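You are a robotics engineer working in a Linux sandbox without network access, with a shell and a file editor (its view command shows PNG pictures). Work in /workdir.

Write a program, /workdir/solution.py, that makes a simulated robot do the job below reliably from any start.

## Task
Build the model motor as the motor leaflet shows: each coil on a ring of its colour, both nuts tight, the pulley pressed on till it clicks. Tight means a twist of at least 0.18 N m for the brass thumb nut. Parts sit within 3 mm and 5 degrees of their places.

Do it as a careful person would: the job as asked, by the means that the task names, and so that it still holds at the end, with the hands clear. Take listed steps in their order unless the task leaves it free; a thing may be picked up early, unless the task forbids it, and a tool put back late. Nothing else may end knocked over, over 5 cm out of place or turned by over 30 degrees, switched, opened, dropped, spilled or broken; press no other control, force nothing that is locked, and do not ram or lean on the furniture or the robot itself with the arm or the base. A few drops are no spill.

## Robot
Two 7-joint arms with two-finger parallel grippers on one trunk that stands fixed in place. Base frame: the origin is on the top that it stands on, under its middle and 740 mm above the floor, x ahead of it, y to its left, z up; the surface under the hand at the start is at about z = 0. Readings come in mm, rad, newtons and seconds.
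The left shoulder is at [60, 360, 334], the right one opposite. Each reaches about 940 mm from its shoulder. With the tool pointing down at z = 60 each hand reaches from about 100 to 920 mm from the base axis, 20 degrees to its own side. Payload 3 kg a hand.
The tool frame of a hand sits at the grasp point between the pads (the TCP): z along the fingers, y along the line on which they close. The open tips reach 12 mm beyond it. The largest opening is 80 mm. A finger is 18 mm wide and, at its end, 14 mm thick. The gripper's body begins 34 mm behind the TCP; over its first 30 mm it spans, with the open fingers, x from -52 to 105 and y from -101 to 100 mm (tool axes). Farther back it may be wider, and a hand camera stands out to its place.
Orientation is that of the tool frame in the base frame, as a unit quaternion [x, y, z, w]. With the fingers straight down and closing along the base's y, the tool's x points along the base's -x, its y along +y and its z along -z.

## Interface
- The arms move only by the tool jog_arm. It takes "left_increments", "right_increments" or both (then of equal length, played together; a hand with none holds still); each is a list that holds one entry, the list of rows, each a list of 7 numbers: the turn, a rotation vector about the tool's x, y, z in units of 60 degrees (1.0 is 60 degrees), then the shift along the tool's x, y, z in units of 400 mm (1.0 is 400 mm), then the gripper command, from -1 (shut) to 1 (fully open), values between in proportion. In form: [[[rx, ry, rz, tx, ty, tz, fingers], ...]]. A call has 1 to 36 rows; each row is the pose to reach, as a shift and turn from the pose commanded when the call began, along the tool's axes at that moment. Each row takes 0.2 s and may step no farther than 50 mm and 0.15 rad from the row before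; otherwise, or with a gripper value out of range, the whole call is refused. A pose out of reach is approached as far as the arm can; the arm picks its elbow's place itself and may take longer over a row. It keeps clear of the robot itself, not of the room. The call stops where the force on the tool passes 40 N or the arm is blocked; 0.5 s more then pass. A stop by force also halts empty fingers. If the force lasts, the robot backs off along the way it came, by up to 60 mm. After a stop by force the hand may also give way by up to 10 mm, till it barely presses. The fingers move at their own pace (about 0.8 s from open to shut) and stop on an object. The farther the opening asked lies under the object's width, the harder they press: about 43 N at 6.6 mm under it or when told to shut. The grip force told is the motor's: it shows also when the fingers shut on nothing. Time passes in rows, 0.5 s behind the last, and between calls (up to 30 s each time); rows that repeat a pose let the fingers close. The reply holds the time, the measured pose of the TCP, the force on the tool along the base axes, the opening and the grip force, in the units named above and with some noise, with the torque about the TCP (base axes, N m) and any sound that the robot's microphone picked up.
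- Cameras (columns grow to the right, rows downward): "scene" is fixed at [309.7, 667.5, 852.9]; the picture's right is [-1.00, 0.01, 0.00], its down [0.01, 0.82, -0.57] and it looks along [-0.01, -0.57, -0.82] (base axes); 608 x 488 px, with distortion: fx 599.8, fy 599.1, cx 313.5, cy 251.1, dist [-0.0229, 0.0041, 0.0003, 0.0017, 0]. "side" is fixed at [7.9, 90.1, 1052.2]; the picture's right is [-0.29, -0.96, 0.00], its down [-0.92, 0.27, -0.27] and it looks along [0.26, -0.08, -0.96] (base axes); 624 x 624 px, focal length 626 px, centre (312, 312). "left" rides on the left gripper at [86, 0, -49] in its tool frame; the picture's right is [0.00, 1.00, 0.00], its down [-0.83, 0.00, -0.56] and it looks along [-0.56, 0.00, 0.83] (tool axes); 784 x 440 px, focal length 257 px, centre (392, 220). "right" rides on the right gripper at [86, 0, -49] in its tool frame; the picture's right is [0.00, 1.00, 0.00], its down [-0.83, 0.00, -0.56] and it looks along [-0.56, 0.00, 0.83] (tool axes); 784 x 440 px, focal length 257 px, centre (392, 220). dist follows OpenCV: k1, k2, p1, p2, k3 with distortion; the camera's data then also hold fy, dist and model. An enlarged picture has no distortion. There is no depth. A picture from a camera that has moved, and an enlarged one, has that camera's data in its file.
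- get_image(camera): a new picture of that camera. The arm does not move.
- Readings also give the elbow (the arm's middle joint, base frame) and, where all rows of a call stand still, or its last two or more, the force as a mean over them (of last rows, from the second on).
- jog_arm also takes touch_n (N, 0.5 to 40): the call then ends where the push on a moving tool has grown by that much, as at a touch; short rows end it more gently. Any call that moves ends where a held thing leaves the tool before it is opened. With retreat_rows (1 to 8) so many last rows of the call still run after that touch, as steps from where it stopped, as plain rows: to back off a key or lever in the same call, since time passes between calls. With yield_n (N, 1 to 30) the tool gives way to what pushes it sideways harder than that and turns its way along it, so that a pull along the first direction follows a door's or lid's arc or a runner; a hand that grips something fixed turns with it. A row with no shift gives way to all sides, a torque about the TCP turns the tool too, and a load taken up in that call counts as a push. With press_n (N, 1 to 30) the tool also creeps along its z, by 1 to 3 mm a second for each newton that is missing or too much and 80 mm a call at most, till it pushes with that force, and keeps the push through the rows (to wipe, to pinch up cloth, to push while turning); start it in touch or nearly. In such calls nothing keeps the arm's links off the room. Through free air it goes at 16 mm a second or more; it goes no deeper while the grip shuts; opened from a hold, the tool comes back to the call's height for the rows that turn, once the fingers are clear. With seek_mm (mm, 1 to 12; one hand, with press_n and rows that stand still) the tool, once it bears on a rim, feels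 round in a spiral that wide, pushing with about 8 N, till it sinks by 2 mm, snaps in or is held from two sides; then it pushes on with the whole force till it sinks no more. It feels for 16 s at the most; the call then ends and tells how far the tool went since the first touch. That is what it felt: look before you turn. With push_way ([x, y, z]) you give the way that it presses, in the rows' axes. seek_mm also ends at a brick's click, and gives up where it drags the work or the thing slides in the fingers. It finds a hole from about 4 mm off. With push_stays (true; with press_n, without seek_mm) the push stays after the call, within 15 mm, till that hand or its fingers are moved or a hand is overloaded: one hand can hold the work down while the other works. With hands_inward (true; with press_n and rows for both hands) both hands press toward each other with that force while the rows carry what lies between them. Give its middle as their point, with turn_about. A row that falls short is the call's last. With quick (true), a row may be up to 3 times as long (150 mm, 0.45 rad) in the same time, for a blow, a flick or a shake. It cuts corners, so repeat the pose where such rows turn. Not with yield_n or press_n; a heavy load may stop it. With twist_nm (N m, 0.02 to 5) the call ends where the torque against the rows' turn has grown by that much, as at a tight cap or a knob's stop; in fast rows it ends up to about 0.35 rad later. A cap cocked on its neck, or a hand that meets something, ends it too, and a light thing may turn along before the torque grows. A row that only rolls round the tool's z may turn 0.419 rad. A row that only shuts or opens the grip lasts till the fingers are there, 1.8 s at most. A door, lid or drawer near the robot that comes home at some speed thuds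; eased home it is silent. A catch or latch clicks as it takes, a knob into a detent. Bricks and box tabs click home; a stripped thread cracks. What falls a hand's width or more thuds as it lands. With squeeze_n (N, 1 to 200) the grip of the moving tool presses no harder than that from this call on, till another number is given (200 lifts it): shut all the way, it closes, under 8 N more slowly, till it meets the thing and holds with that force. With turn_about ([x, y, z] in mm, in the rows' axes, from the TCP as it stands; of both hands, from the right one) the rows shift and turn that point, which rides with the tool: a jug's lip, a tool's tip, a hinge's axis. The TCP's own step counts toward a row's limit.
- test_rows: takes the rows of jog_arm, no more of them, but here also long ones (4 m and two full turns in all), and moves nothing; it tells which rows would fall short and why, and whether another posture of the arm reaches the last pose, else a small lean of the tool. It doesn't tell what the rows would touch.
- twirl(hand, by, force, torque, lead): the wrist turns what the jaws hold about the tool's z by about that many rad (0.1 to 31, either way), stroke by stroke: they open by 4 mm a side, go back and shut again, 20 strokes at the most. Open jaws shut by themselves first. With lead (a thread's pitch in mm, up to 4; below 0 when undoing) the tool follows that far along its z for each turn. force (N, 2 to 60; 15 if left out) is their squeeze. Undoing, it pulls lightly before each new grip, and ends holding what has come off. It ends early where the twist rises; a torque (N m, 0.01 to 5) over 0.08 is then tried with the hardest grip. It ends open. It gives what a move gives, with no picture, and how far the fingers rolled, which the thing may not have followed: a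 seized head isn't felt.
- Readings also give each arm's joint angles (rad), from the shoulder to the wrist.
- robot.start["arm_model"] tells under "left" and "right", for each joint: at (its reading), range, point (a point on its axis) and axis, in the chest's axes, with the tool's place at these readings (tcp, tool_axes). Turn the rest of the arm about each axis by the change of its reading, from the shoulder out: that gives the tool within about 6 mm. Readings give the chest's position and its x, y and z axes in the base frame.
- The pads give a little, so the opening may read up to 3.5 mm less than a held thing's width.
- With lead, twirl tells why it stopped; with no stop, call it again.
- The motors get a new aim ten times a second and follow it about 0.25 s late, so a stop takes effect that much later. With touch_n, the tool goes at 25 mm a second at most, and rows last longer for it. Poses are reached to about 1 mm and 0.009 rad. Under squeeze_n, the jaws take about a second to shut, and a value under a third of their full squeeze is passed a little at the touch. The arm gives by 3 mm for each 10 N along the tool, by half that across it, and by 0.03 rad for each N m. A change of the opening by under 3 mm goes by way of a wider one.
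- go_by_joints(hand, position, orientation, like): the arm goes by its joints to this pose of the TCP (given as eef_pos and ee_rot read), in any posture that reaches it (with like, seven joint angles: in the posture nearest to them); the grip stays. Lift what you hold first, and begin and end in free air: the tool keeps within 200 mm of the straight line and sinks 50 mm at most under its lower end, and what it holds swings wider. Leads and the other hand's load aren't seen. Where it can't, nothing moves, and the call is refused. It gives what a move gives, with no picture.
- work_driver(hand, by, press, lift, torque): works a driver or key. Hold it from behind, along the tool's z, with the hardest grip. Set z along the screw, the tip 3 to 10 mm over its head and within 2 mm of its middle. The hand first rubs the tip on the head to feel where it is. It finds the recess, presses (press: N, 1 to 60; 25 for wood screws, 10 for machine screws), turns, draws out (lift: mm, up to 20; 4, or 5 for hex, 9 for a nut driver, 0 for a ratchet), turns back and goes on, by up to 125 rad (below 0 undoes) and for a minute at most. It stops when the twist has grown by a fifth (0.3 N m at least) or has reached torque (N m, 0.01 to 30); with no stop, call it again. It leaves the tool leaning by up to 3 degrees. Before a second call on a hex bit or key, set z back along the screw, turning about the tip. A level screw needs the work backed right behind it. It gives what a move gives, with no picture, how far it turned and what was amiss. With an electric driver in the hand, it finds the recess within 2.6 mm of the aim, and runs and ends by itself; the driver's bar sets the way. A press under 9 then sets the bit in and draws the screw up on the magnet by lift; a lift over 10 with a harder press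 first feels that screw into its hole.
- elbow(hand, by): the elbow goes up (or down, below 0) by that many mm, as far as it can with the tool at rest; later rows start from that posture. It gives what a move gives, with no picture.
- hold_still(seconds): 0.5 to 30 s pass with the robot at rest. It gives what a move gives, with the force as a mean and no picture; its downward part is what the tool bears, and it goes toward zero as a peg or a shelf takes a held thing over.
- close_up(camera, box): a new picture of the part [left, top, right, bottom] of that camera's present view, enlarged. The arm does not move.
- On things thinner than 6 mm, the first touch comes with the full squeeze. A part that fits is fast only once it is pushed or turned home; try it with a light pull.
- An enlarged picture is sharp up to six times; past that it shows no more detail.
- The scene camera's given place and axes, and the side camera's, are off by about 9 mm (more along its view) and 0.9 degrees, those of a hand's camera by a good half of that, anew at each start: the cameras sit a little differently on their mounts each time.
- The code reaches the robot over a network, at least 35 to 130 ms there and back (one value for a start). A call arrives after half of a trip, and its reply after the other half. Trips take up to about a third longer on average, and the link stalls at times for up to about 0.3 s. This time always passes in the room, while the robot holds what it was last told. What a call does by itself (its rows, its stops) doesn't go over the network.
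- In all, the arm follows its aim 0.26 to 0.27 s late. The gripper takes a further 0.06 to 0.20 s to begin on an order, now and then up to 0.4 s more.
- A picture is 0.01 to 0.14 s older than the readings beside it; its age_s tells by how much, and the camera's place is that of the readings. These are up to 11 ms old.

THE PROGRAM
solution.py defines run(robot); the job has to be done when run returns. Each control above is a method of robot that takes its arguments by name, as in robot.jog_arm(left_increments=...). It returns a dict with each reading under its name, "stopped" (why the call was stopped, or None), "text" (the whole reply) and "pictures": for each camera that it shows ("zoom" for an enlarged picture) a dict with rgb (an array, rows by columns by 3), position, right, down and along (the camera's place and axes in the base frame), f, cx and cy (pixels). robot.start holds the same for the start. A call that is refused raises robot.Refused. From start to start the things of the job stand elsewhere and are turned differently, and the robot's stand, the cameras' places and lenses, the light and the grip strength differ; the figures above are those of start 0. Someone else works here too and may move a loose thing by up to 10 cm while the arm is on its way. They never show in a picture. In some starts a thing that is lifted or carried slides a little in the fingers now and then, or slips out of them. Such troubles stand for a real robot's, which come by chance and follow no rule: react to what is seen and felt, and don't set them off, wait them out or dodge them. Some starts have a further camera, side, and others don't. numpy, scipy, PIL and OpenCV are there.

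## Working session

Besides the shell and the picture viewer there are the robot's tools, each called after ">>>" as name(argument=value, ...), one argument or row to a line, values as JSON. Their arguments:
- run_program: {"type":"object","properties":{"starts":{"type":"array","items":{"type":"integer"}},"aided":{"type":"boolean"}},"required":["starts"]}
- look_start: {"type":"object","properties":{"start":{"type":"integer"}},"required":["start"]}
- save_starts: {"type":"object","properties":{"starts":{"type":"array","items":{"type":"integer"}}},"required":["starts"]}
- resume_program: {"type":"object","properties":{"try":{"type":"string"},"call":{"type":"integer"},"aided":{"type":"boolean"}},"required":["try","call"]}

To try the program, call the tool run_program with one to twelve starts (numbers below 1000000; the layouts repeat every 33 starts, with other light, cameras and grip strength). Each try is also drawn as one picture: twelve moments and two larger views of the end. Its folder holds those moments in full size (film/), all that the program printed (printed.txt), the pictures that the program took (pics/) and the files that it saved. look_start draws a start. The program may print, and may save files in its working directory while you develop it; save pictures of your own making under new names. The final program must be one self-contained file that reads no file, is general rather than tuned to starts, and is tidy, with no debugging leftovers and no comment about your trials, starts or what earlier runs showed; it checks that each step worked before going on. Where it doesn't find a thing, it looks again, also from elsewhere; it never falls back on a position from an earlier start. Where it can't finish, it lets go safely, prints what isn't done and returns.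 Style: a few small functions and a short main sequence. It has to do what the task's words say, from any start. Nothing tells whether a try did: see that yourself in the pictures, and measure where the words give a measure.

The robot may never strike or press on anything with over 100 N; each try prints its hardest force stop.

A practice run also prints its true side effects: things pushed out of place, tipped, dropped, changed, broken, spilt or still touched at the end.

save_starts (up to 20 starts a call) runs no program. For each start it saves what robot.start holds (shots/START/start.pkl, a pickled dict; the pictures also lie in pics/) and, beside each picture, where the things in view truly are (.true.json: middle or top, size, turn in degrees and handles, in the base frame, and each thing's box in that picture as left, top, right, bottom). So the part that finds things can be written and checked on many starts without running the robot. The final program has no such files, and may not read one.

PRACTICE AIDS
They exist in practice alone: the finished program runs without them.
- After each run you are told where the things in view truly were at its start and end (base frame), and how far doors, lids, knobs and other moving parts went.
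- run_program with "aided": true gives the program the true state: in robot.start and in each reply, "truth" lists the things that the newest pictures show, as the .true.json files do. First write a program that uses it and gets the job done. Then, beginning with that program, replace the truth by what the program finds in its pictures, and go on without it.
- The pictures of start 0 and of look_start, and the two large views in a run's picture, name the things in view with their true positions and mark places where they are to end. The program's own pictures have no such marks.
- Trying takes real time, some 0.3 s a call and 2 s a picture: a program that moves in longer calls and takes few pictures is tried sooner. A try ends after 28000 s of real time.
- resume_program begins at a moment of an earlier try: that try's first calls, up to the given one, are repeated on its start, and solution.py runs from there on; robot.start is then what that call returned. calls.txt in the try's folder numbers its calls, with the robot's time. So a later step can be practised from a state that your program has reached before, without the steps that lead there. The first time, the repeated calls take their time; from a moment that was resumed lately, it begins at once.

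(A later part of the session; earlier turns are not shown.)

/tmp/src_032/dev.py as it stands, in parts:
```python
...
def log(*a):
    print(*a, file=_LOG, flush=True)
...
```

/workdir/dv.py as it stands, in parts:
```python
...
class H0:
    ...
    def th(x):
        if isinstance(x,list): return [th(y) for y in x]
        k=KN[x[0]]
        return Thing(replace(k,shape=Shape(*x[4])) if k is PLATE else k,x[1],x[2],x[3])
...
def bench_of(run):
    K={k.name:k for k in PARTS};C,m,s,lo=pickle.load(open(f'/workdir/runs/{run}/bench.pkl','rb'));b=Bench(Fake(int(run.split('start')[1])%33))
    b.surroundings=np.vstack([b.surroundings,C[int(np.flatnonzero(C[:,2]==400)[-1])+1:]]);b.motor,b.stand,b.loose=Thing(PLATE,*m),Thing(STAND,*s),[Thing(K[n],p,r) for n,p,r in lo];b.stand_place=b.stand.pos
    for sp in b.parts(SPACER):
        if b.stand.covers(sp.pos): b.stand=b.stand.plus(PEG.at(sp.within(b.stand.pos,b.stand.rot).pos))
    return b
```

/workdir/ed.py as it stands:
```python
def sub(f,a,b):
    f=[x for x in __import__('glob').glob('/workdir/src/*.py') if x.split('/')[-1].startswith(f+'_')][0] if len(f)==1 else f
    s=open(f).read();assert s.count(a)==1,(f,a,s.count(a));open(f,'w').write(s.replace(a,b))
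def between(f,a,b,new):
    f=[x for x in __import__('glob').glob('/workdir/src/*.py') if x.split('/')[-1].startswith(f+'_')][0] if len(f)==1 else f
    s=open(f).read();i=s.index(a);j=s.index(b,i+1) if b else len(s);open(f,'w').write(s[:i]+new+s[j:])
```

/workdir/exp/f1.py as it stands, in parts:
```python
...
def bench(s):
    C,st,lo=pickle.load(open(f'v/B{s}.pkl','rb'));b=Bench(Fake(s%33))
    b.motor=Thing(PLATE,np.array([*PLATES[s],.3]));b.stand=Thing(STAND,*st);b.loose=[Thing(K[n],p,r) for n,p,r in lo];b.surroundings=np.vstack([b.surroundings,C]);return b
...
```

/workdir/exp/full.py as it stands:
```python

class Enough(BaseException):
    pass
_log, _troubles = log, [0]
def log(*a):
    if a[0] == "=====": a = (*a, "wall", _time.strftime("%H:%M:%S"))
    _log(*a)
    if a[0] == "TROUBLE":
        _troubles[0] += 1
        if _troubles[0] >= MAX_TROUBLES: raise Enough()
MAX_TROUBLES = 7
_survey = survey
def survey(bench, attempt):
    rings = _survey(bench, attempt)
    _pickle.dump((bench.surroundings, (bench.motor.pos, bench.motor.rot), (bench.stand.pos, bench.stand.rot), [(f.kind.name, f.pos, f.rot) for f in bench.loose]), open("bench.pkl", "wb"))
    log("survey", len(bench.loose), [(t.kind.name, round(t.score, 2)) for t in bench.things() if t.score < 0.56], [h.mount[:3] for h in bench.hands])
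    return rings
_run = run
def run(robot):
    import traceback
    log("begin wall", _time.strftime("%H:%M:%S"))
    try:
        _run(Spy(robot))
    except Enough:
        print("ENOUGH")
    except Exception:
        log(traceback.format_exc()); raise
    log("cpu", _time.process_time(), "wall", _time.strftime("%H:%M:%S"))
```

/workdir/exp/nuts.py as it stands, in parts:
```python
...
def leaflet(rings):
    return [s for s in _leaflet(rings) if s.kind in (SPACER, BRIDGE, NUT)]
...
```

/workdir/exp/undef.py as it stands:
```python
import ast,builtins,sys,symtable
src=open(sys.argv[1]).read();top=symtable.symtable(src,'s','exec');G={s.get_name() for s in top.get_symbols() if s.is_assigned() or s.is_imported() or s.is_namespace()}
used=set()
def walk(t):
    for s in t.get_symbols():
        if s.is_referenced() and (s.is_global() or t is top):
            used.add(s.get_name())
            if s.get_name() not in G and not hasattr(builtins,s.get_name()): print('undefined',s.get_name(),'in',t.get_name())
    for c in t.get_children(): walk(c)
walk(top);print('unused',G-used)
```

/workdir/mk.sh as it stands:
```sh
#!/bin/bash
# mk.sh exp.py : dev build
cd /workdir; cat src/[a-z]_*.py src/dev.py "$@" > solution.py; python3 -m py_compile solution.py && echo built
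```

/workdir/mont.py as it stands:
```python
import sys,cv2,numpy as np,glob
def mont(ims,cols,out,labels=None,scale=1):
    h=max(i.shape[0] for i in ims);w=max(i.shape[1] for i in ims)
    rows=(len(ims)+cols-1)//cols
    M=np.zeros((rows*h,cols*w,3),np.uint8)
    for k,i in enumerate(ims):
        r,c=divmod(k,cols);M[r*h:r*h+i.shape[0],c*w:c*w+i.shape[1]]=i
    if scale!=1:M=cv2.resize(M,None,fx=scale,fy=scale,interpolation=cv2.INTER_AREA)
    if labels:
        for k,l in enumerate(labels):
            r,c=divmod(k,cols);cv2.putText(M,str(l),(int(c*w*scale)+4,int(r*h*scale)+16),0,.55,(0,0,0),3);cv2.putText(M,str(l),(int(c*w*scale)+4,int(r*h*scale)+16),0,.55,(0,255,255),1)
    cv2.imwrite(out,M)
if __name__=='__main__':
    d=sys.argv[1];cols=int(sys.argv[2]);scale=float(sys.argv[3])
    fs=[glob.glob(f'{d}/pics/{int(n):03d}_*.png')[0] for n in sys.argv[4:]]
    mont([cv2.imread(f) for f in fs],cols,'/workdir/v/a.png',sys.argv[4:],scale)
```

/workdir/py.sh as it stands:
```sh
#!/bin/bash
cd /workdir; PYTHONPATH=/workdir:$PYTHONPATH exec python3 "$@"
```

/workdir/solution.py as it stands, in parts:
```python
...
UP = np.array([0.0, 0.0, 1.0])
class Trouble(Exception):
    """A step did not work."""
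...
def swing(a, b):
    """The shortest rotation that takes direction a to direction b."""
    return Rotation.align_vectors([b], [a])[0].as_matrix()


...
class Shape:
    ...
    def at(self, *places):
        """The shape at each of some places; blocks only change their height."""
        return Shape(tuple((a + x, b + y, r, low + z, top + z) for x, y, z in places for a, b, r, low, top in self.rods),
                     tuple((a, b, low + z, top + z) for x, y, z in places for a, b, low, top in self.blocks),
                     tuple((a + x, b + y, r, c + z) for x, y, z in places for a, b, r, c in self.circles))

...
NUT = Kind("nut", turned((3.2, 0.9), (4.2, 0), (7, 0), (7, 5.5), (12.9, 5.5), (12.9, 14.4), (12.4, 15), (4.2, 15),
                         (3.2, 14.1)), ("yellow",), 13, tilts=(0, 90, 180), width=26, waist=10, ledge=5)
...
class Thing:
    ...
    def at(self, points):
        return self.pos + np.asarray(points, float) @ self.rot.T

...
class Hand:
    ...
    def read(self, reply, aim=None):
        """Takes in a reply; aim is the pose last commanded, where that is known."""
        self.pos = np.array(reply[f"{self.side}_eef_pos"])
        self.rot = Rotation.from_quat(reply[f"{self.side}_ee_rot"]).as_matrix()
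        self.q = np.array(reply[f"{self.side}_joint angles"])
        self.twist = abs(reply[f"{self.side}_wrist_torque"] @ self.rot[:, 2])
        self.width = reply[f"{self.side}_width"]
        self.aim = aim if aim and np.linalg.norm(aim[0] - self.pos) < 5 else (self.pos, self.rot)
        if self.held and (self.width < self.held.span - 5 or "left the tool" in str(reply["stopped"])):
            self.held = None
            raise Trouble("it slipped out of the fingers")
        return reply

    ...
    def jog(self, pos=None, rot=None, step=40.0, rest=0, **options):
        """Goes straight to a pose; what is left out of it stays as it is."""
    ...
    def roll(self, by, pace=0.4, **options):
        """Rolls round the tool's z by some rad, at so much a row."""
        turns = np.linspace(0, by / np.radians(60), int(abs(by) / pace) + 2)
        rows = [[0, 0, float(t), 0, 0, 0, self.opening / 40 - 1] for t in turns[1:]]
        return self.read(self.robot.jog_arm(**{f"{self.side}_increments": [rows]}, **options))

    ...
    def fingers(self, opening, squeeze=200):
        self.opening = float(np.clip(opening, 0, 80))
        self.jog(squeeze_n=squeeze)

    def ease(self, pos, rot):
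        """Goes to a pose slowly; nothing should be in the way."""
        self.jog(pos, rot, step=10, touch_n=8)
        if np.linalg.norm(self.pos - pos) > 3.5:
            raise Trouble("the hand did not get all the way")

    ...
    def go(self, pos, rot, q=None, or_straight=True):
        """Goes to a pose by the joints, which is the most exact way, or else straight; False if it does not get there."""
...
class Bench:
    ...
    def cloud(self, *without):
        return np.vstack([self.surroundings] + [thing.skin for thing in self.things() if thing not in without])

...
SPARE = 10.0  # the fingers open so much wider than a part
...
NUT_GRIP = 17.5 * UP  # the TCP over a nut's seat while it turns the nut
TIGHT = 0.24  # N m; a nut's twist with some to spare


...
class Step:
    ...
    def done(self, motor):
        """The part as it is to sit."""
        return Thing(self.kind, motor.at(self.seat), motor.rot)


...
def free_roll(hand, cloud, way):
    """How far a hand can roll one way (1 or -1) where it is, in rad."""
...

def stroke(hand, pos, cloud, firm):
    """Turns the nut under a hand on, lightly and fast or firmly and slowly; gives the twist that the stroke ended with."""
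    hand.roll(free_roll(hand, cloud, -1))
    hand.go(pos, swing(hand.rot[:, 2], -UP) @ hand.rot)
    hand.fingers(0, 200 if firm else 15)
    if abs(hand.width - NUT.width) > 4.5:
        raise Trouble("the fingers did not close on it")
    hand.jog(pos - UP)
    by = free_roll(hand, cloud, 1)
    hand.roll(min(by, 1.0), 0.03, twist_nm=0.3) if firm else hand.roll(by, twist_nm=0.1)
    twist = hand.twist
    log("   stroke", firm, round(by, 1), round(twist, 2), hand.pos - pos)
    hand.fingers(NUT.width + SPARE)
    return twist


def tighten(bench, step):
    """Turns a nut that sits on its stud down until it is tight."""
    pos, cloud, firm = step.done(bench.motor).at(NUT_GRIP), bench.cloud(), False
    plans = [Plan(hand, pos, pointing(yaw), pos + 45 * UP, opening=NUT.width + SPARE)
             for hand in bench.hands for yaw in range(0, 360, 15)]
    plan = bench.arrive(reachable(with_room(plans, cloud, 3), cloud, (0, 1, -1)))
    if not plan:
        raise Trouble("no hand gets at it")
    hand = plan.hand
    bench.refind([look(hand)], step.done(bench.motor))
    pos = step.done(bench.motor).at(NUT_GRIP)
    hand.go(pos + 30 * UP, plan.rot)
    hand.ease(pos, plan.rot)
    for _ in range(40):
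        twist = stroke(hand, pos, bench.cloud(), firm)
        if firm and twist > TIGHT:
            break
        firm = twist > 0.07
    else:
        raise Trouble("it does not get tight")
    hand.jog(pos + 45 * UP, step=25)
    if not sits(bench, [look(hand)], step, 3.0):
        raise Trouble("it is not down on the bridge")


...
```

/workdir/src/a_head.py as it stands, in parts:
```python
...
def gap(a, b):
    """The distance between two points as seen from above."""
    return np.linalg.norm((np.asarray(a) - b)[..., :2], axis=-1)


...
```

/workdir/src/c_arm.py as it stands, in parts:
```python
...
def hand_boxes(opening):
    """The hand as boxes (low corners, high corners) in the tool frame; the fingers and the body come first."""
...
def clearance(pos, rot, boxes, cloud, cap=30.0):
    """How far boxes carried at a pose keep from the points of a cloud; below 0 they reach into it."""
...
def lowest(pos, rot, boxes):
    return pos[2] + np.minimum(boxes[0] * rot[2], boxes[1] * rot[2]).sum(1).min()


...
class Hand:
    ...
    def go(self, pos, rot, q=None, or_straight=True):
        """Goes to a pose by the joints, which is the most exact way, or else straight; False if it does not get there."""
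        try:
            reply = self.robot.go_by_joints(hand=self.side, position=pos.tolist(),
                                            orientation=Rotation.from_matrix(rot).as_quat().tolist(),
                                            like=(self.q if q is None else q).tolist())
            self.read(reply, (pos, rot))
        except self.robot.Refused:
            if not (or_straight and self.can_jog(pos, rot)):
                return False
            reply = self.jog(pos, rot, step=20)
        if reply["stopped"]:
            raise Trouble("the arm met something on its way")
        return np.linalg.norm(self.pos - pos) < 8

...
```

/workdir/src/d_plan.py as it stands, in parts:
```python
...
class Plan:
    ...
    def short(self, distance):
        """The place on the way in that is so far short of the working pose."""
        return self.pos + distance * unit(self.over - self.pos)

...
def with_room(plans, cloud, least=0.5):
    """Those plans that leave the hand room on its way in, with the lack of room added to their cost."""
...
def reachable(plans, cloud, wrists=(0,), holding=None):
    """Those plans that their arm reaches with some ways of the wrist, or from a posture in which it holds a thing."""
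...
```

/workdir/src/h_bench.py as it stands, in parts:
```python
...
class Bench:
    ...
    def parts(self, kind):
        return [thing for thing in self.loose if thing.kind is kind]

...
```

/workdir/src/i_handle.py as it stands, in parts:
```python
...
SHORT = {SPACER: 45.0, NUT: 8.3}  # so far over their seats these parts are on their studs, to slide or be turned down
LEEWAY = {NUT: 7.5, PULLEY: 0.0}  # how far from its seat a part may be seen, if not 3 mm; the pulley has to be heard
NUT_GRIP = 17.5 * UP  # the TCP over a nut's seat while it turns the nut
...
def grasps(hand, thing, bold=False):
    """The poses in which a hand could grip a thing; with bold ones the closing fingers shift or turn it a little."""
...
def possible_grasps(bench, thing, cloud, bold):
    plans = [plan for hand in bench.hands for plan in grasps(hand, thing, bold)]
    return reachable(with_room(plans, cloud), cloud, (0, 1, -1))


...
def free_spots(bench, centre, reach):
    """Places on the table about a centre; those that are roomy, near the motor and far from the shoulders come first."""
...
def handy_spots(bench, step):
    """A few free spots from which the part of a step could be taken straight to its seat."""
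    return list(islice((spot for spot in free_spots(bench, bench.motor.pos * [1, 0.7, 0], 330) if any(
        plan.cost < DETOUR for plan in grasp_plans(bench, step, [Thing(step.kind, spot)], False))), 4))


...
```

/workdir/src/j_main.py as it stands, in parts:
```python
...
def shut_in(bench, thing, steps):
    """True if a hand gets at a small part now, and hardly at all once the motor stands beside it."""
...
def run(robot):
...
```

```bash
cd /workdir; for r in 170 208; do grep "twist_nm" runs/033_start$r/log.txt | sed -n 9,20p | sed 's/go_by_joints/go/;s/jog_arm/jog/' | cut -c1-330; echo; done; grep -B1 "twist_nm': 0.3" runs/033_start170/log.txt | head -5 | cut -c1-100;  grep "=====\|cpu\|begin" runs/033_start170/log.txt
```

```text
  #166 t252.5 jog r [0 0 0] {'twist_nm': 0.1} -> [315.5, 115.1, 106.1] F[0.1, 0.1, 0.6] T0.02 w25.0 g13.6  ['stopped in row 11 (right hand): the torque grew by the amount asked; the commanded pose is now the measured one']
  #172 t260.7 jog r [0 0 0] {'twist_nm': 0.1} -> [314.5, 114.4, 106.9] F[-0.1, 0.8, 0.0] T0.02 w24.8 g14.1  ['stopped in row 2 (right hand): the torque grew by the amount asked; the commanded pose is now the measured one']
  #178 t266.5 jog r [0 0 0] {'twist_nm': 0.1} -> [314.4, 114.1, 106.7] F[0.8, -1.4, -0.3] T0.15 w25.5 g14.2  ['stopped in row 2 (right hand): the torque grew by the amount asked; the commanded pose is now the measured one']
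  #184 t280.7 jog r [0 0 0] {'twist_nm': 0.3} -> [313.9, 114.5, 106.8] F[-1.7, 3.0, -0.3] T0.0 w24.9 g23.8  
  #190 t287.2 jog r [0 0 0] {'twist_nm': 0.1} -> [314.2, 114.0, 106.6] F[0.4, 0.8, 0.1] T0.21 w25.3 g14.6  ['stopped in row 2 (right hand): the torque grew by the amount asked; the commanded pose is now the measured one']
  #196 t299.9 jog r [0 0 0] {'twist_nm': 0.3} -> [313.8, 114.6, 106.8] F[-0.4, -0.1, 0.2] T-0.06 w24.6 g23.7  ['stopped in row 26 (right hand): the torque grew by the amount asked; the commanded pose is now the measured one']
  #202 t306.1 jog r [0 0 0] {'twist_nm': 0.1} -> [314.2, 113.9, 106.8] F[-0.1, -0.3, -0.1] T0.15 w24.8 g14.3  ['stopped in row 2 (right hand): the torque grew by the amount asked; the commanded pose is now the measured one']
  #208 t313.4 jog r [0 0 0] {'twist_nm': 0.3} -> [314.1, 114.5, 107.3] F[0.0, -0.1, 0.0] T-0.01 w24.5 g23.9  ['stopped in row 8 (right hand): the torque grew by the amount asked; the commanded pose is now the measured one']
  #214 t319.3 jog r [0 0 0] {'twist_nm': 0.1} -> [313.5, 113.5, 106.1] F[-0.9, 0.8, 0.3] T0.12 w25.3 g14.4  ['stopped in row 3 (right hand): the torque grew by the amount asked; the commanded pose is now the measured one']
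  #220 t325.8 jog r [0 0 0] {'twist_nm': 0.3} -> [314.1, 113.7, 107.4] F[-0.5, -0.7, 1.8] T-0.02 w24.7 g23.7  ['stopped in row 5 (right hand): the torque grew by the amount asked; the commanded pose is now the measured one']
  #226 t331.8 jog r [0 0 0] {'twist_nm': 0.1} -> [313.5, 114.1, 105.8] F[-0.9, -0.5, 0.1] T0.1 w25.7 g14.2  ['stopped in row 3 (right hand): the torque grew by the amount asked; the commanded pose is now the measured one']
  #232 t346.9 jog r [0 0 0] {'twist_nm': 0.3} -> [313.4, 114.8, 106.4] F[-4.6, 2.0, -0.4] T0.11 w25.2 g23.6  

  #172 t269.1 jog r [0 0 0] {'twist_nm': 0.1} -> [315.9, 165.8, 106.3] F[0.0, 3.7, -0.7] T0.09 w24.8 g13.3  
  #178 t287.1 jog r [0 0 0] {'twist_nm': 0.3} -> [315.1, 165.9, 106.7] F[-0.7, 0.0, 1.1] T-0.07 w24.8 g23.3  ['stopped in row 34 (right hand): the torque grew by the amount asked; the commanded pose is now the measured one']
  #184 t297.2 jog r [0 0 0] {'twist_nm': 0.3} -> [315.2, 165.7, 106.4] F[-0.6, 0.1, 0.0] T-0.05 w24.6 g23.1  ['stopped in row 14 (right hand): the torque grew by the amount asked; the commanded pose is now the measured one']
  #190 t303.7 jog r [0 0 0] {'twist_nm': 0.1} -> [314.6, 165.2, 106.7] F[-0.3, -1.2, 0.6] T0.06 w25.4 g13.8  ['stopped in row 3 (right hand): the torque grew by the amount asked; the commanded pose is now the measured one']
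  #196 t309.9 jog r [0 0 0] {'twist_nm': 0.1} -> [314.9, 164.9, 106.8] F[-0.5, -1.0, 0.3] T0.07 w25.4 g13.7  ['stopped in row 2 (right hand): the torque grew by the amount asked; the commanded pose is now the measured one']
  #202 t319.6 jog r [0 0 0] {'twist_nm': 0.3} -> [314.6, 165.4, 107.0] F[-0.7, 0.4, 1.0] T0.03 w24.6 g23.2  ['stopped in row 17 (right hand): the torque grew by the amount asked; the commanded pose is now the measured one']
  #208 t326.6 jog r [0 0 0] {'twist_nm': 0.1} -> [314.6, 165.6, 106.5] F[-0.5, -0.9, 0.4] T0.07 w25.0 g12.7  ['stopped in row 2 (right hand): the torque grew by the amount asked; the commanded pose is now the measured one']
  #214 t333.2 jog r [0 0 0] {'twist_nm': 0.1} -> [314.5, 165.8, 106.2] F[-1.1, -0.9, -0.2] T0.13 w25.4 g12.9  ['stopped in row 3 (right hand): the torque grew by the amount asked; the commanded pose is now the measured one']
  #220 t346.9 jog r [0 0 0] {'twist_nm': 0.3} -> [314.1, 166.0, 106.5] F[-2.3, 2.2, -0.3] T0.01 w24.7 g22.8  
  #226 t353.8 jog r [0 0 0] {'twist_nm': 0.1} -> [314.3, 165.6, 106.6] F[0.9, 0.4, 0.9] T0.08 w25.6 g12.8  ['stopped in row 2 (right hand): the torque grew by the amount asked; the commanded pose is now the measured one']
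  #232 t367.5 jog r [0 0 0] {'twist_nm': 0.3} -> [313.9, 165.6, 106.8] F[-5.5, 1.6, 0.1] T-0.06 w24.8 g23.3  
  #238 t374.2 jog r [0 0 0] {'twist_nm': 0.1} -> [315.4, 165.3, 107.1] F[0.0, -1.6, -0.7] T0.05 w25.1 g11.4  ['stopped in row 2 (right hand): the torque grew by the amount asked; the commanded pose is now the measured one']

  #183 t270.9 jog_arm r [ 0. -0.  1.]  -> [314.4, 114.0, 107.6] F[-0.7, -2.3, 2.3] T0.06 w25.0 g24.7
  #184 t280.7 jog_arm r [0 0 0] {'twist_nm': 0.3} -> [313.9, 114.5, 106.8] F[-1.7, 3.0, -0.3] T0.0 w
--
  #195 t291.8 jog_arm r [-0. -0.  1.]  -> [314.6, 114.2, 107.6] F[-0.6, -1.7, 3.2] T-0.05 w25.0 g23.
  #196 t299.9 jog_arm r [0 0 0] {'twist_nm': 0.3} -> [313.8, 114.6, 106.8] F[-0.4, -0.1, 0.2] T-0.06
begin wall 03:22:43
===== spacer 2 wall 03:22:55
===== spacer 27 wall 03:24:15
===== bridge 52 wall 03:26:28
===== nut 78 wall 03:28:45
cpu 72.096601749 wall 04:02:42
```

```bash
cd /workdir; cat > /tmp/e3.py <<'E'
from ed import *
sub('c','''        self.twist = abs(reply[f"{self.side}_wrist_torque"] @ self.rot[:, 2])
''','')
sub('i','''TIGHT = 0.24  # N m; a nut's twist with some to spare
''','''TIGHT = (0.36, 0.3, 0.24)  # N m; the twists to try on a nut, as weak fingers slip before they reach the first
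''')
between('i','''def stroke(hand, pos, cloud, firm):''','''def tighten(''','''def stroke(hand, pos, cloud, twist):
    """Turns the nut under a hand on, fast with a light grip or firmly for a tight twist; True if it meets that twist."""
    hand.roll(free_roll(hand, cloud, -1))
    hand.go(pos, swing(hand.rot[:, 2], -UP) @ hand.rot)
    hand.fingers(0, 200 if twist in TIGHT else 15)
    if abs(hand.width - NUT.width) > 4.5:
        raise Trouble("the fingers did not close on it")
    hand.jog(pos - UP)
    by = free_roll(hand, cloud, 1)
    reply = hand.roll(min(by, 0.8), 0.04, twist_nm=twist) if twist in TIGHT else hand.roll(by, twist_nm=twist)
    log("   stroke", twist, round(by, 1), reply["stopped"] and reply["stopped"][:20], hand.pos - pos)
    hand.fingers(NUT.width + SPARE)
    return "torque grew" in str(reply["stopped"])


''')
sub('i','''    pos, cloud, firm = step.done(bench.motor).at(NUT_GRIP), bench.cloud(), False
''','''    pos, cloud = step.done(bench.motor).at(NUT_GRIP), bench.cloud()
''')
between('i','''    pos = step.done(bench.motor).at(NUT_GRIP)
    hand.go(pos + 30''','''    hand.jog(pos + 45 * UP, step=25)''','''    pos, cloud = step.done(bench.motor).at(NUT_GRIP), bench.cloud()
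    hand.go(pos + 30 * UP, plan.rot)
    hand.ease(pos, plan.rot)
    if not any(stroke(hand, pos, cloud, 0.1) and any(stroke(hand, pos, cloud, twist) for twist in TIGHT) for _ in range(24)):
        raise Trouble("it does not get tight")
''')
E
./py.sh /tmp/e3.py; grep -n '"stopped"' src/dev.py; ./mk.sh exp/full.py exp/skip.py; python3 exp/undef.py solution.py; grep -v '^  #' runs/033_start208/log.txt | grep -v stroke | cut -c1-150 | sed -n 1,60p
```

```text
built
unused set()
begin wall 03:22:43
survey from /workdir/runs/029_start208
===== spacer 2 wall 03:22:52
   plan right  tilt 0 cost 14 open 26.0 [ 330.9 -111.7   50. ] wrist 0
   close look spacer [-0.  -0.1 -0. ] 0 0.7
   in hand [-0.3  0.2  0.3] [ 0.  -0.5 -0. ] [0.65, 0.64, 0.64] at [-0.1  0.2 51.3]
   motor [315.1  80.1  -0. ] [ 0.6 -0.7  0.1] 0.05 0.82
   depth [ 0.1  0.9 -0.5]
   motor [315.1  80.1   0.1] [-0.  -0.   0.1] 0.07 0.83
   sits [-0.1  0.4 -0.1] 0.2 0.68 0.68
===== spacer 25 wall 03:23:34
   plan left  tilt -15 cost 17 open 26.0 [ 219.3 -252.7   50. ] wrist 0
   close look spacer [-0.7  0.1 -0. ] 0 0.64
   in hand [-2.1 -0.2  0.3] [ 0.3 -1.3 -0.1] [0.68, 0.6, 0.65] at [11.1 -0.2 50.5]
   motor [314.1  81.7   0.1] [-1.   1.6  0. ] -0.11 0.77
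   depth [ 1.1  0.  79.4]
   SEEK depth [ 0.7 -1.8  0.3]
   motor [314.1  81.1   0.1] [ 0.  -0.6  0. ] -0.04 0.76
   sits [ 0.3 -0.9 -0.6] 0.6 0.6 0.6
===== bridge 56 wall 03:27:12
   plan left  tilt 30 cost 32 open 42.0 [441.7 275.5   5. ] wrist 0
   close look bridge [ 0.2 -0.6 -0. ] 0 0.84
   in hand [0.5 0.  1.9] [ 0.1 -2.9 -0.2] [0.7, 0.78, 0.77] at [32.3  0.  39.9]
   motor [314.6  81.2   0.1] [0.5 0.  0. ] 0.09 0.83
   depth [-0.3 -0.6  0.7]
   motor [314.6  81.4   0.1] [ 0.   0.2 -0. ] 0.09 0.82
   sits [-0.6 -0.4 -0.2] 0.4 0.77 0.77
===== nut 83 wall 03:29:23
   plan right  tilt 0 cost 13 open 36.0 [388.1 315.4   7.5] wrist 0
   close look nut [ 0.6 -0.3  0. ] 0 0.51
   in hand [-0.1  0.6 -0.5] [-0.1 -0.4 -0. ] [0.77, 0.77, 0.77] at [-0.1  0.6 16.6]
   motor [315.1  80.5   0.1] [ 0.5 -0.9 -0. ] 0.16 0.77
   depth [0.5 0.8 6. ]
   motor [315.1  80.1   0.1] [-0.1 -0.4  0. ] 0.05 0.79
   sits [-0.3  0.8  7.3] 0.4 0.27 0.79
   motor [315.2  80.3   0.1] [0.1 0.2 0. ] 0.1 0.79
TROUBLE it does not get tight 
   motor [315.4  81.9   0.1] [ 0.7 -0.4  0. ] 0.3 0.79
   sits [0.1 0.8 0.5] 0.6 0.8 0.79
   motor [315.1  81.9   0.1] [-0.2 -0.  -0. ] 0.25 0.81
TROUBLE it does not get tight 
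   motor [316.2  87.3   0. ] [ 0.7 -0.1 -0.1] -0.22 0.78
   sits [ 0.3  1.1 -0.1] 0.9 0.81 0.8
   motor [316.   87.2   0.1] [-0.2 -0.1  0.1] -0.28 0.79
TROUBLE it does not get tight 
cpu 69.786330265 wall 04:03:15
```

```bash
cd /workdir; sed -i 's/LEEWAY = {NUT: 7.5,/LEEWAY = {NUT: 9.0,/' src/i_handle.py; sed -i 's/MAX_TROUBLES = 7/MAX_TROUBLES = 6/' exp/full.py; ./mk.sh exp/full.py exp/skip.py; cat > exp/p5.py <<'E'
from dv import *
b=bench_of('028_start184');steps=leaflet(['yellow','blue','red']*2)
t=time.time();print([(th.kind.name,th.middle) for th in b.loose if shut_in(b,th,steps)],time.time()-t)
t=time.time();print(handy_spots(b,steps[-1]),time.time()-t)
h=b.hands[0];print([s for s in free_spots(b,np.array([82.,502,0]),240) if gap(s,h.chain.shoulder)<380][:6])
E
OMP_NUM_THREADS=1 ./py.sh exp/p5.py
```

```text
built
[('pulley', array([178.8 , 370.14,   8.  ])), ('nut', array([179.71, 284.7 ,   7.5 ]))] 158.8007743358612
[array([ 494.14, -108.88,    0.  ]), array([ 494.14, -168.88,    0.  ]), array([464.14, -48.88,   0.  ]), array([464.14, 491.12,   0.  ])] 11.063846826553345
[array([112., 652.,   0.]), array([ 52., 652.,   0.]), array([142., 592.,   0.]), array([172., 652.,   0.]), array([322., 502.,   0.]), array([202., 592.,   0.])]
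```

```bash
cd /workdir; cat > exp/p6.py <<'E'
from dv import *
import cProfile,pstats
b=bench_of('028_start184');steps=leaflet(['yellow','blue','red']*2)
th=[t for t in b.parts(NUT) if t.pos[0]<200][0]
later=np.vstack([b.cloud(*b.loose)] + [step.done(b.motor).skin for step in steps]);print(len(later))
for bold in(0,1):
    t=time.time();G=[p for h in b.hands for p in grasps(h,th,bold)];t1=time.time();W=with_room(G,later);t2=time.time();R=reachable(W,later,(0,1,-1));print(len(G),len(W),len(R),t1-t,t2-t1,time.time()-t2)
cProfile.run("possible_grasps(b,th,b.cloud(th),True)","/tmp/prof");pstats.Stats("/tmp/prof").sort_stats("tottime").print_stats(6)
E
OMP_NUM_THREADS=1 ./py.sh exp/p6.py | cut -c1-150 | grep -v '^$'; ps aux --sort=-%cpu | head -4 | cut -c1-150
```

```text
47303
288 0 0 0.018619537353515625 2.9960150718688965 0.0004341602325439453
3528 0 0 0.13234829902648926 47.99133825302124 0.00086212158203125
Wed Dec 23 04:10:08 2026    /tmp/prof
         578330 function calls (578274 primitive calls) in 33.517 seconds
   Ordered by: internal time
   List reduced from 190 to 6 due to restriction <6>
   ncalls  tottime  percall  cumtime  percall filename:lineno(function)
    83907   19.527    0.000   19.527    0.000 {method 'reduce' of 'numpy.ufunc' objects}
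    10584   11.707    0.001   32.259    0.003 /workdir/src/c_arm.py:19(clearance)
    14112    0.534    0.000   32.793    0.002 /workdir/src/d_plan.py:24(<genexpr>)
        2    0.067    0.033    0.197    0.099 /workdir/src/i_handle.py:26(grasps)
USER       PID %CPU %MEM    VSZ   RSS TTY      STAT START   TIME COMMAND
root         1  0.3  0.3  67728 14464 ?        S<Ll Dec22   2:59 /process_api --firecracker-init --addr 0.0.0.0:2024 --max-ws-buffer-size 32768 --bloc
root     18976  0.2  0.0      0     0 ?        I    Dec22   1:02 [kdamond.0]
```

```bash
cd /workdir; cat > /tmp/e4.py <<'E'
from ed import *
between('c','''    low, high = boxes
    local = (cloud - pos) @ rot''','''def lowest(''','''    low, high = (np.float32(corners.T[..., None]) for corners in boxes)
    local = np.float32(rot.T @ cloud.T - (pos @ rot)[:, None])
    local = local.compress(((local > low.min(1) - cap) & (local < high.max(1) + cap)).all(0), 1)[:, None]
    over = np.maximum(low - local, local - high)
    deepest = over.max(0).min(initial=cap)
    return float(deepest if deepest <= 0 else np.sqrt((np.maximum(over, 0) ** 2).sum(0).min(initial=cap ** 2)))


''')
between('d','''    def room(self, cloud):''','''    def short(''','''    def room(self, cloud):
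        """How far the hand keeps from a cloud on its way in; if it meets the cloud, 0 or less."""
        room = np.inf
        for pos in (self.pos, (self.pos + self.over) / 2, self.over):
            if room > 0:
                room = min(room, clearance(pos, self.rot, hand_boxes(self.opening), cloud))
        return room

''')
E
./py.sh /tmp/e4.py; OMP_NUM_THREADS=1 ./py.sh exp/p6.py | cut -c1-150 | grep -v '^$'; OMP_NUM_THREADS=1 ./py.sh exp/p5.py
```

```text
47303
288 0 0 0.020882129669189453 0.07909321784973145 0.0007319450378417969
3528 0 0 0.14523959159851074 0.9665377140045166 0.0006034374237060547
Wed Dec 23 04:10:30 2026    /tmp/prof
         315492 function calls (315436 primitive calls) in 0.954 seconds
   Ordered by: internal time
   List reduced from 184 to 6 due to restriction <6>
   ncalls  tottime  percall  cumtime  percall filename:lineno(function)
     3602    0.351    0.000    0.484    0.000 /workdir/src/c_arm.py:19(clearance)
    35105    0.089    0.000    0.089    0.000 {method 'reduce' of 'numpy.ufunc' objects}
        2    0.066    0.033    0.193    0.096 /workdir/src/i_handle.py:26(grasps)
      112    0.057    0.001    0.057    0.001 {built-in method scipy.spatial._distance_pybind.cdist_euclidean}
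     8064    0.050    0.000    0.069    0.000 /workdir/src/a_head.py:29(turn)
     3602    0.043    0.000    0.043    0.000 {method 'compress' of 'numpy.ndarray' objects}
[('pulley', array([178.8 , 370.14,   8.  ])), ('nut', array([179.71, 284.7 ,   7.5 ]))] 8.333069324493408
[array([ 494.14, -108.88,    0.  ]), array([ 494.14, -168.88,    0.  ]), array([464.14, -48.88,   0.  ]), array([464.14, 491.12,   0.  ])] 10.874759674072266
[array([112., 652.,   0.]), array([ 52., 652.,   0.]), array([142., 592.,   0.]), array([172., 652.,   0.]), array([322., 502.,   0.]), array([202., 592.,   0.])]
```

```bash
cd /workdir; cat > exp/p7.py <<'E'
from dv import *
import cProfile,pstats
b=bench_of('028_start184');steps=leaflet(['yellow','blue','red']*2)
cProfile.run("handy_spots(b,steps[1])","/tmp/prof");pstats.Stats("/tmp/prof").sort_stats("tottime").print_stats(7)
E
OMP_NUM_THREADS=1 ./py.sh exp/p7.py | cut -c1-60,130-220 | grep -v '^$'; ./mk.sh exp/full.py exp/skip.py
```

```text
Wed Dec 23 04:11:08 2026    /tmp/prof
         1916907 function calls (1914347 primitive calls) in
   Ordered by: internal time
   List reduced from 275 to 7 due to restriction <7>
   ncalls  tottime  percall  cumtime  percall filename:linen
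     5104    2.607    0.001    2.607    0.001 {built-in meth
     5293    1.022    0.000    1.645    0.000 /workdir/src/c
      142    1.002    0.007    4.378    0.031 /workdir/src/c
     2552    0.949    0.000    3.643    0.001 /workdir/src/d
     6486    0.395    0.000    0.602    0.000 /workdir/src/c
built
```

>>> run_program(
  starts=[184,187,245,246,247,248],
)

```text
start 184: the program ran to its end; ended at 1032 s after 777 calls; force stops 0; side effects: none; picture: runs/034_start184/film.png
truly, at the start (base frame, mm): red coil middle [362.0, 401.0, 12.0], turned 123.0 degrees; yellow coil middle [82.0, 502.0, 12.0], turned 119.0 degrees; blue coil middle [435.0, 162.0, 12.0], turned -72.0 degrees; red coil middle [284.0, 450.0, 12.0], turned 168.0 degrees; yellow coil middle [218.0, 458.0, 12.0], turned -110.0 degrees; blue coil middle [388.0, 486.0, 12.0], turned -174.0 degrees; spacer tube middle [237.0, -49.0, 50.0], turned -91.0 degrees; spacer tube middle [358.0, 84.0, 50.0], turned -91.0 degrees; bronze bush middle [175.0, -91.0, 9.0], turned 35.0 degrees; magnet rotor middle [349.0, -198.0, 52.0], turned 69.0 degrees; bearing bridge middle [354.0, 576.0, 5.0], turned -165.0 degrees; bronze bush middle [149.0, 106.0, 9.0], turned -40.0 degrees; brass thumb nut middle [429.0, 334.0, 8.0], turned -133.0 degrees; brass thumb nut middle [180.0, 285.0, 8.0], turned 146.0 degrees; belt pulley middle [179.0, 370.0, 8.0], turned 78.0 degrees; motor leaflet middle [576.0, 227.0, 133.0], turned -90.0 degrees
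truly, at the end (base frame, mm): red coil middle [293.0, 269.0, 32.0], turned 137.0 degrees; yellow coil middle [271.0, 230.0, 32.0], turned -61.0 degrees; blue coil middle [293.0, 192.0, 32.0], turned -72.0 degrees; red coil middle [337.0, 191.0, 32.0], turned 168.0 degrees; yellow coil middle [358.0, 230.0, 32.0], turned -109.0 degrees; blue coil middle [337.0, 268.0, 32.0], turned 171.0 degrees; spacer tube middle [315.0, 144.0, 50.0], turned -136.0 degrees; spacer tube middle [315.0, 316.0, 50.0], turned 59.0 degrees; bronze bush middle [315.0, 230.0, 91.0], turned 167.0 degrees; magnet rotor middle [316.0, 230.0, 66.0], turned 100.0 degrees; bearing bridge middle [315.0, 229.0, 85.0], turned 90.0 degrees; bronze bush middle [315.0, 230.0, 21.0], turned -24.0 degrees; brass thumb nut middle [315.0, 144.0, 97.0], turned -112.0 degrees; brass thumb nut middle [315.0, 316.0, 97.0], turned -150.0 degrees; belt pulley middle [316.0, 230.0, 114.0], turned 63.0 degrees; blue knurled nut middle [175.0, -646.0, 91.0], turned -90.0 degrees
making room, attempt 1: there is nowhere to put it down
putting on the yellow coil, attempt 1: it is no longer where it was
The motor is built.

start 187: the program ran to its end; ended at 1308 s after 1060 calls; force stops 0; side effects: none; picture: runs/034_start187/film.png
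truly, at the start (base frame, mm): red coil middle [140.0, -65.0, 12.0], turned -44.0 degrees; yellow coil middle [135.0, -517.0, 12.0], turned -63.0 degrees; blue coil middle [305.0, -198.0, 12.0], turned -33.0 degrees; red coil middle [351.0, -53.0, 12.0], turned 127.0 degrees; yellow coil middle [279.0, -122.0, 12.0], turned -137.0 degrees; blue coil middle [18.0, -228.0, 12.0], turned 145.0 degrees; spacer tube middle [224.0, -761.0, 50.0], turned -93.0 degrees; spacer tube middle [349.0, -632.0, 50.0], turned -93.0 degrees; bronze bush middle [369.0, -432.0, 9.0], turned 58.0 degrees; magnet rotor middle [40.0, -625.0, 52.0], turned 102.0 degrees; bearing bridge middle [389.0, -232.0, 5.0], turned -90.0 degrees; bronze bush middle [417.0, -486.0, 12.0], turned -115.0 degrees; brass thumb nut middle [71.0, -194.0, 8.0], turned 89.0 degrees; brass thumb nut middle [383.0, -470.0, 8.0], turned 75.0 degrees; belt pulley middle [231.0, -258.0, 8.0], turned -84.0 degrees; dynamo trainer load dial middle [803.0, -180.0, 103.0], turned to 0.0 degrees (shut 0.0, open 100.0)
truly, at the end (base frame, mm): red coil middle [245.0, -383.0, 32.0], turned 0.0 degrees; blue coil middle [288.0, -382.0, 32.0], turned -61.0 degrees; red coil middle [288.0, -459.0, 32.0], turned -133.0 degrees; yellow coil middle [310.0, -421.0, 32.0], turned -32.0 degrees; blue coil middle [244.0, -459.0, 32.0], turned 1.0 degrees; spacer tube middle [266.0, -335.0, 50.0], turned 24.0 degrees; spacer tube middle [266.0, -507.0, 50.0], turned -93.0 degrees; bronze bush middle [266.0, -421.0, 21.0], turned 58.0 degrees; magnet rotor middle [266.0, -420.0, 66.0], turned -167.0 degrees; bearing bridge middle [266.0, -421.0, 85.0], turned 90.0 degrees; bronze bush middle [266.0, -420.0, 91.0], turned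 -149.0 degrees; brass thumb nut middle [266.0, -335.0, 97.0], turned 32.0 degrees; brass thumb nut middle [266.0, -507.0, 103.0], turned 45.0 degrees; belt pulley middle [231.0, -258.0, 8.0], turned -84.0 degrees; motor base middle [266.0, -421.0, 50.0], turned -90.0 degrees; motor leaflet middle [550.0, -457.0, 133.0], turned -94.0 degrees
truly, parts that move: dynamo trainer load dial turns from 0 (shut) to 100 (open) degrees: 0 at the start, 0 to 0 on the way, 0 at the end
putting on the yellow coil, attempt 1: the other arm does not get out of the way
putting on the blue coil, attempt 1: it slipped out of the fingers
putting on the blue coil, attempt 1: it slipped out of the fingers
putting on the blue coil, attempt 2: the hand did not get all the way
putting on the nut, attempt 1: no hand gets at it
putting on the nut, attempt 2: it is no longer where it was
ENOUGH

start 245: the program ran to its end; ended at 914 s after 742 calls; force stops 0; side effects: none; picture: runs/034_start245/film.png
truly, at the start (base frame, mm): red coil middle [189.0, 69.0, 12.0], turned -94.0 degrees; yellow coil middle [161.0, -36.0, 12.0], turned 60.0 degrees; blue coil middle [56.0, -98.0, 12.0], turned 138.0 degrees; red coil middle [360.0, -10.0, 12.0], turned -158.0 degrees; yellow coil middle [142.0, -230.0, 12.0], turned -100.0 degrees; blue coil middle [59.0, 152.0, 12.0], turned 17.0 degrees; spacer tube middle [287.0, -473.0, 50.0], turned -85.0 degrees; spacer tube middle [392.0, -326.0, 50.0], turned -85.0 degrees; bronze bush middle [438.0, -213.0, 9.0], turned 110.0 degrees; magnet rotor middle [411.0, -504.0, 52.0], turned -150.0 degrees; bearing bridge middle [469.0, 172.0, 5.0], turned 105.0 degrees; bronze bush middle [184.0, -303.0, 9.0], turned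 -155.0 degrees; brass thumb nut middle [445.0, -102.0, 8.0], turned 133.0 degrees; brass thumb nut middle [182.0, 146.0, 8.0], turned 70.0 degrees; belt pulley middle [244.0, -24.0, 8.0], turned -67.0 degrees; motor leaflet middle [602.0, -173.0, 133.0], turned -93.0 degrees
truly, at the end (base frame, mm): red coil middle [335.0, -207.0, 32.0], turned -34.0 degrees; yellow coil middle [357.0, -168.0, 32.0], turned -30.0 degrees; blue coil middle [336.0, -131.0, 32.0], turned 152.0 degrees; red coil middle [291.0, -131.0, 32.0], turned -129.0 degrees; yellow coil middle [269.0, -169.0, 32.0], turned -57.0 degrees; blue coil middle [291.0, -206.0, 32.0], turned 2.0 degrees; spacer tube middle [313.0, -254.0, 50.0], turned 5.0 degrees; spacer tube middle [313.0, -83.0, 50.0], turned -9.0 degrees; bronze bush middle [314.0, -169.0, 21.0], turned 79.0 degrees; magnet rotor middle [314.0, -169.0, 66.0], turned -75.0 degrees; bearing bridge middle [313.0, -169.0, 85.0], turned 90.0 degrees; bronze bush middle [314.0, -169.0, 91.0], turned -159.0 degrees; brass thumb nut middle [313.0, -82.0, 97.0], turned 64.0 degrees; brass thumb nut middle [313.0, -254.0, 97.0], turned 104.0 degrees; belt pulley middle [314.0, -169.0, 114.0], turned -37.0 degrees; blue knurled nut middle [175.0, -954.0, 91.0], turned -90.0 degrees
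putting on the bridge, attempt 1: it is no longer where it was
The motor is built.

start 246: the program ran to its end; ended at 1515 s after 1133 calls; force stops 0; side effects: none; picture: runs/034_start246/film.png
truly, at the start (base frame, mm): red coil middle [289.0, 113.0, 12.0], turned 177.0 degrees; yellow coil middle [465.0, 59.0, 12.0], turned 21.0 degrees; blue coil middle [140.0, 218.0, 12.0], turned 158.0 degrees; red coil middle [219.0, 240.0, 12.0], turned 54.0 degrees; yellow coil middle [404.0, 77.0, 12.0], turned -68.0 degrees; blue coil middle [167.0, 4.0, 12.0], turned 174.0 degrees; spacer tube middle [310.0, -418.0, 50.0], turned -79.0 degrees; spacer tube middle [399.0, -261.0, 50.0], turned -79.0 degrees; bronze bush middle [213.0, -250.0, 9.0], turned -114.0 degrees; magnet rotor middle [487.0, -401.0, 52.0], turned 15.0 degrees; bearing bridge middle [501.0, 261.0, 5.0], turned 155.0 degrees; bronze bush middle [148.0, -153.0, 9.0], turned -150.0 degrees; brass thumb nut middle [202.0, -104.0, 8.0], turned 16.0 degrees; brass thumb nut middle [461.0, -32.0, 8.0], turned 33.0 degrees; belt pulley middle [446.0, 145.0, 8.0], turned -125.0 degrees; motor leaflet middle [609.0, -66.0, 133.0], turned -92.0 degrees
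truly, at the end (base frame, mm): red coil middle [292.0, -32.0, 32.0], turned -123.0 degrees; yellow coil middle [358.0, -70.0, 32.0], turned 52.0 degrees; blue coil middle [335.0, -32.0, 32.0], turned -156.0 degrees; red coil middle [336.0, -108.0, 32.0], turned 51.0 degrees; yellow coil middle [269.0, -70.0, 32.0], turned -92.0 degrees; blue coil middle [292.0, -108.0, 32.0], turned -171.0 degrees; spacer tube middle [314.0, -156.0, 50.0], turned -1.0 degrees; spacer tube middle [313.0, 16.0, 50.0], turned -109.0 degrees; bronze bush middle [313.0, -70.0, 21.0], turned -174.0 degrees; magnet rotor middle [313.0, -70.0, 66.0], turned 30.0 degrees; bearing bridge middle [314.0, -71.0, 85.0], turned 90.0 degrees; bronze bush middle [313.0, -70.0, 91.0], turned 45.0 degrees; brass thumb nut middle [314.0, -156.0, 97.0], turned -23.0 degrees; brass thumb nut middle [314.0, 16.0, 97.0], turned 34.0 degrees; belt pulley middle [313.0, -70.0, 114.0], turned -156.0 degrees; blue knurled nut middle [175.0, -854.0, 91.0], turned -90.0 degrees
putting on the bush, attempt 1: it slipped out of the fingers
putting on the bridge, attempt 1: it slipped out of the fingers
putting on the bush, attempt 1: it slipped out of the fingers
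putting on the bush, attempt 2: no hand gets at it
putting on the bush, attempt 3: it slipped out of the fingers
The motor is built.

start 247: the program ran to its end; ended at 953 s after 762 calls; force stops 0; side effects: none; picture: runs/034_start247/film.png
truly, at the start (base frame, mm): red coil middle [364.0, -14.0, 12.0], turned -131.0 degrees; yellow coil middle [451.0, -88.0, 12.0], turned 107.0 degrees; blue coil middle [155.0, -119.0, 12.0], turned 107.0 degrees; red coil middle [318.0, 52.0, 12.0], turned -105.0 degrees; yellow coil middle [229.0, 87.0, 12.0], turned 117.0 degrees; blue coil middle [143.0, -19.0, 12.0], turned 134.0 degrees; spacer tube middle [260.0, -459.0, 50.0], turned -89.0 degrees; spacer tube middle [376.0, -321.0, 50.0], turned -89.0 degrees; bronze bush middle [448.0, -386.0, 9.0], turned 124.0 degrees; magnet rotor middle [406.0, -497.0, 52.0], turned -37.0 degrees; bearing bridge middle [461.0, 145.0, 5.0], turned -179.0 degrees; bronze bush middle [183.0, -465.0, 9.0], turned -114.0 degrees; brass thumb nut middle [127.0, 128.0, 8.0], turned 126.0 degrees; brass thumb nut middle [229.0, -10.0, 8.0], turned -20.0 degrees; belt pulley middle [292.0, 126.0, 8.0], turned -154.0 degrees; motor leaflet middle [588.0, -159.0, 133.0], turned -91.0 degrees
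truly, at the end (base frame, mm): 
putting on the blue coil, attempt 1: it slipped out of the fingers
The motor is built.

start 248: the program ran to its end; ended at 1101 s after 920 calls; force stops 0; side effects: none; picture: runs/034_start248/film.png
truly, at the start (base frame, mm): red coil middle [168.0, -26.0, 12.0], turned -138.0 degrees; yellow coil middle [436.0, -148.0, 12.0], turned -67.0 degrees; blue coil middle [311.0, 47.0, 12.0], turned -130.0 degrees; red coil middle [65.0, 111.0, 12.0], turned -98.0 degrees; yellow coil middle [356.0, 104.0, 12.0], turned -115.0 degrees; blue coil middle [182.0, -99.0, 12.0], turned 6.0 degrees; spacer tube middle [234.0, -479.0, 50.0], turned -86.0 degrees; spacer tube middle [343.0, -336.0, 50.0], turned -86.0 degrees; bronze bush middle [161.0, -475.0, 9.0], turned -72.0 degrees; magnet rotor middle [327.0, -433.0, 56.0], turned -86.0 degrees; bearing bridge middle [425.0, 54.0, 5.0], turned -90.0 degrees; bronze bush middle [430.0, -269.0, 9.0], turned 153.0 degrees; brass thumb nut middle [114.0, 30.0, 8.0], turned -101.0 degrees; brass thumb nut middle [204.0, 126.0, 8.0], turned 99.0 degrees; belt pulley middle [614.0, 52.0, 8.0], turned -13.0 degrees; motor leaflet middle [592.0, -213.0, 133.0], turned -97.0 degrees
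truly, at the end (base frame, mm): red coil middle [292.0, -131.0, 32.0], turned -152.0 degrees; yellow coil middle [271.0, -170.0, 32.0], turned 175.0 degrees; blue coil middle [336.0, -131.0, 32.0], turned -87.0 degrees; yellow coil middle [359.0, -169.0, 32.0], turned 93.0 degrees; blue coil middle [293.0, -208.0, 32.0], turned 6.0 degrees; spacer tube middle [315.0, -256.0, 50.0], turned -82.0 degrees; spacer tube middle [314.0, -83.0, 50.0], turned -128.0 degrees; bronze bush middle [315.0, -169.0, 91.0], turned 105.0 degrees; magnet rotor middle [315.0, -169.0, 66.0], turned -25.0 degrees; bearing bridge middle [314.0, -169.0, 85.0], turned -90.0 degrees; brass thumb nut middle [315.0, -255.0, 97.0], turned -175.0 degrees; brass thumb nut middle [315.0, -83.0, 97.0], turned 43.0 degrees; belt pulley middle [315.0, -169.0, 114.0], turned -36.0 degrees; blue knurled nut middle [175.0, -954.0, 91.0], turned -90.0 degrees; new processor middle [245.0, -795.0, 21.0], turned -90.0 degrees; processor carrier middle [245.0, -795.0, 9.0], turned -90.0 degrees
truly, parts that move: dynamo crank turns from 0 (shut) to 360 (open) degrees: 0 at the start, 0 to 0 on the way, 0 at the end
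putting on the spacer, attempt 1: it slipped out of the fingers
putting on the bridge, attempt 1: it slipped out of the fingers
putting on the bridge, attempt 2: it is no longer where it was
The motor is built.
```

```bash
cd /workdir; for s in 184 187 245 246 247 248; do echo == $s $(grep -c REFUSED runs/034_start$s/log.txt) $(grep "^cpu" runs/034_start$s/log.txt); grep "stroke" runs/034_start$s/log.txt | awk '{printf "%s%s ", $2, ($4=="None"?"":"!")}'; echo; done; grep -v '^  #' runs/034_start187/log.txt | grep -v "in hand\|motor \[\|depth\|stroke" | cut -c1-200 | tail -22
```

```text
== 184 8 cpu 129.478091572 wall 04:47:32
0.1 0.1 0.1 0.1 0.1 0.1 0.1 0.1 0.1! 0.36 0.3 0.24! 0.1 0.1 0.1 0.1 0.1 0.1 0.1 0.1 0.1! 0.36 0.3 0.24! 
== 187 26 cpu 276.562960811 wall 04:51:20
0.1 0.1 0.1 0.1 0.1 0.1 0.1 0.1 0.1! 0.36! 
== 245 4 cpu 122.241337142 wall 04:46:06
0.1 0.1 0.1 0.1 0.1 0.1 0.1 0.1 0.1! 0.36! 0.1 0.1 0.1 0.1 0.1 0.1 0.1 0.1 0.1! 0.36! 
== 246 1 cpu 227.220124921 wall 04:57:52
0.1 0.1 0.1 0.1 0.1 0.1 0.1 0.1 0.1! 0.36 0.3! 0.1 0.1 0.1 0.1 0.1 0.1 0.1 0.1 0.1! 0.36! 
== 247 0 cpu 127.255676505 wall 04:46:27
0.1 0.1 0.1 0.1 0.1 0.1 0.1 0.1 0.1! 0.36 0.3! 0.1 0.1 0.1 0.1 0.1 0.1 0.1 0.1 0.1! 0.36 0.3! 
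== 248 6 cpu 143.624122739 wall 04:50:18
0.1 0.1 0.1 0.1 0.1 0.1 0.1 0.1 0.1! 0.36 0.3 0.24! 0.1 0.1 0.1 0.1 0.1 0.1 0.1 0.1 0.1! 0.36 0.3 0.24! 
   close look bush [-0.8 -3.8 -0. ] 63 0.63
   plan left  tilt -15 cost 206 open 34.0 [ 414.9 -147.4   10.9] wrist 0
   close look bush [0.8 2.5 0. ] 63 0.81
   close look bush [2.4 0.3 0. ] 0 0.8
   plan left  tilt -30 cost 24 open 34.0 [ 418.4 -144.     9. ] wrist 0
   close look bush [ 0.4 -0.   0. ] 0 0.59
   sits [-0.3  0.1 -0. ] 0.2 0.65 0.65
===== nut 828 wall 04:43:43
   plan left  tilt -15 cost 17 open 36.0 [  71.3 -194.3    7.5] wrist 0
   close look nut [ 0.6 -0.9  0. ] 0 0.87
   sits [-0.1  0.2  5.2] 0.8 0.16 0.74
   sits [0.4 0.6 0.4] 0.3 0.77 0.77
===== nut 935 wall 04:48:47
   poor route left [ 266.1 -336.2  131.8] [150. 750. 380.] [8006, 2687, 1872, 14, 40] [0.49, 1.43, 1.42, 1.34, -1.4, 1.46, 1.02] [-1.3, -0.49, -0.04, 2.43, -0.02, 1.19, -0.02]
   plan right  tilt 30 cost 25 open 36.0 [ 383.  -470.     7.5] wrist 0
   close look nut [-0.4  0.7  0. ] 0 0.86
   sits [-0.  -1.   6.3] 2.0 0.63 0.75
TROUBLE no hand gets at it 
   plan right bold tilt 58 cost 43 open 46 [ 263.  -337.2   64.5] wrist 0
   close look nut [-8.5 -8.   5.4] 90 0.26
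TROUBLE it is no longer where it was 
cpu 276.562960811 wall 04:51:20
```

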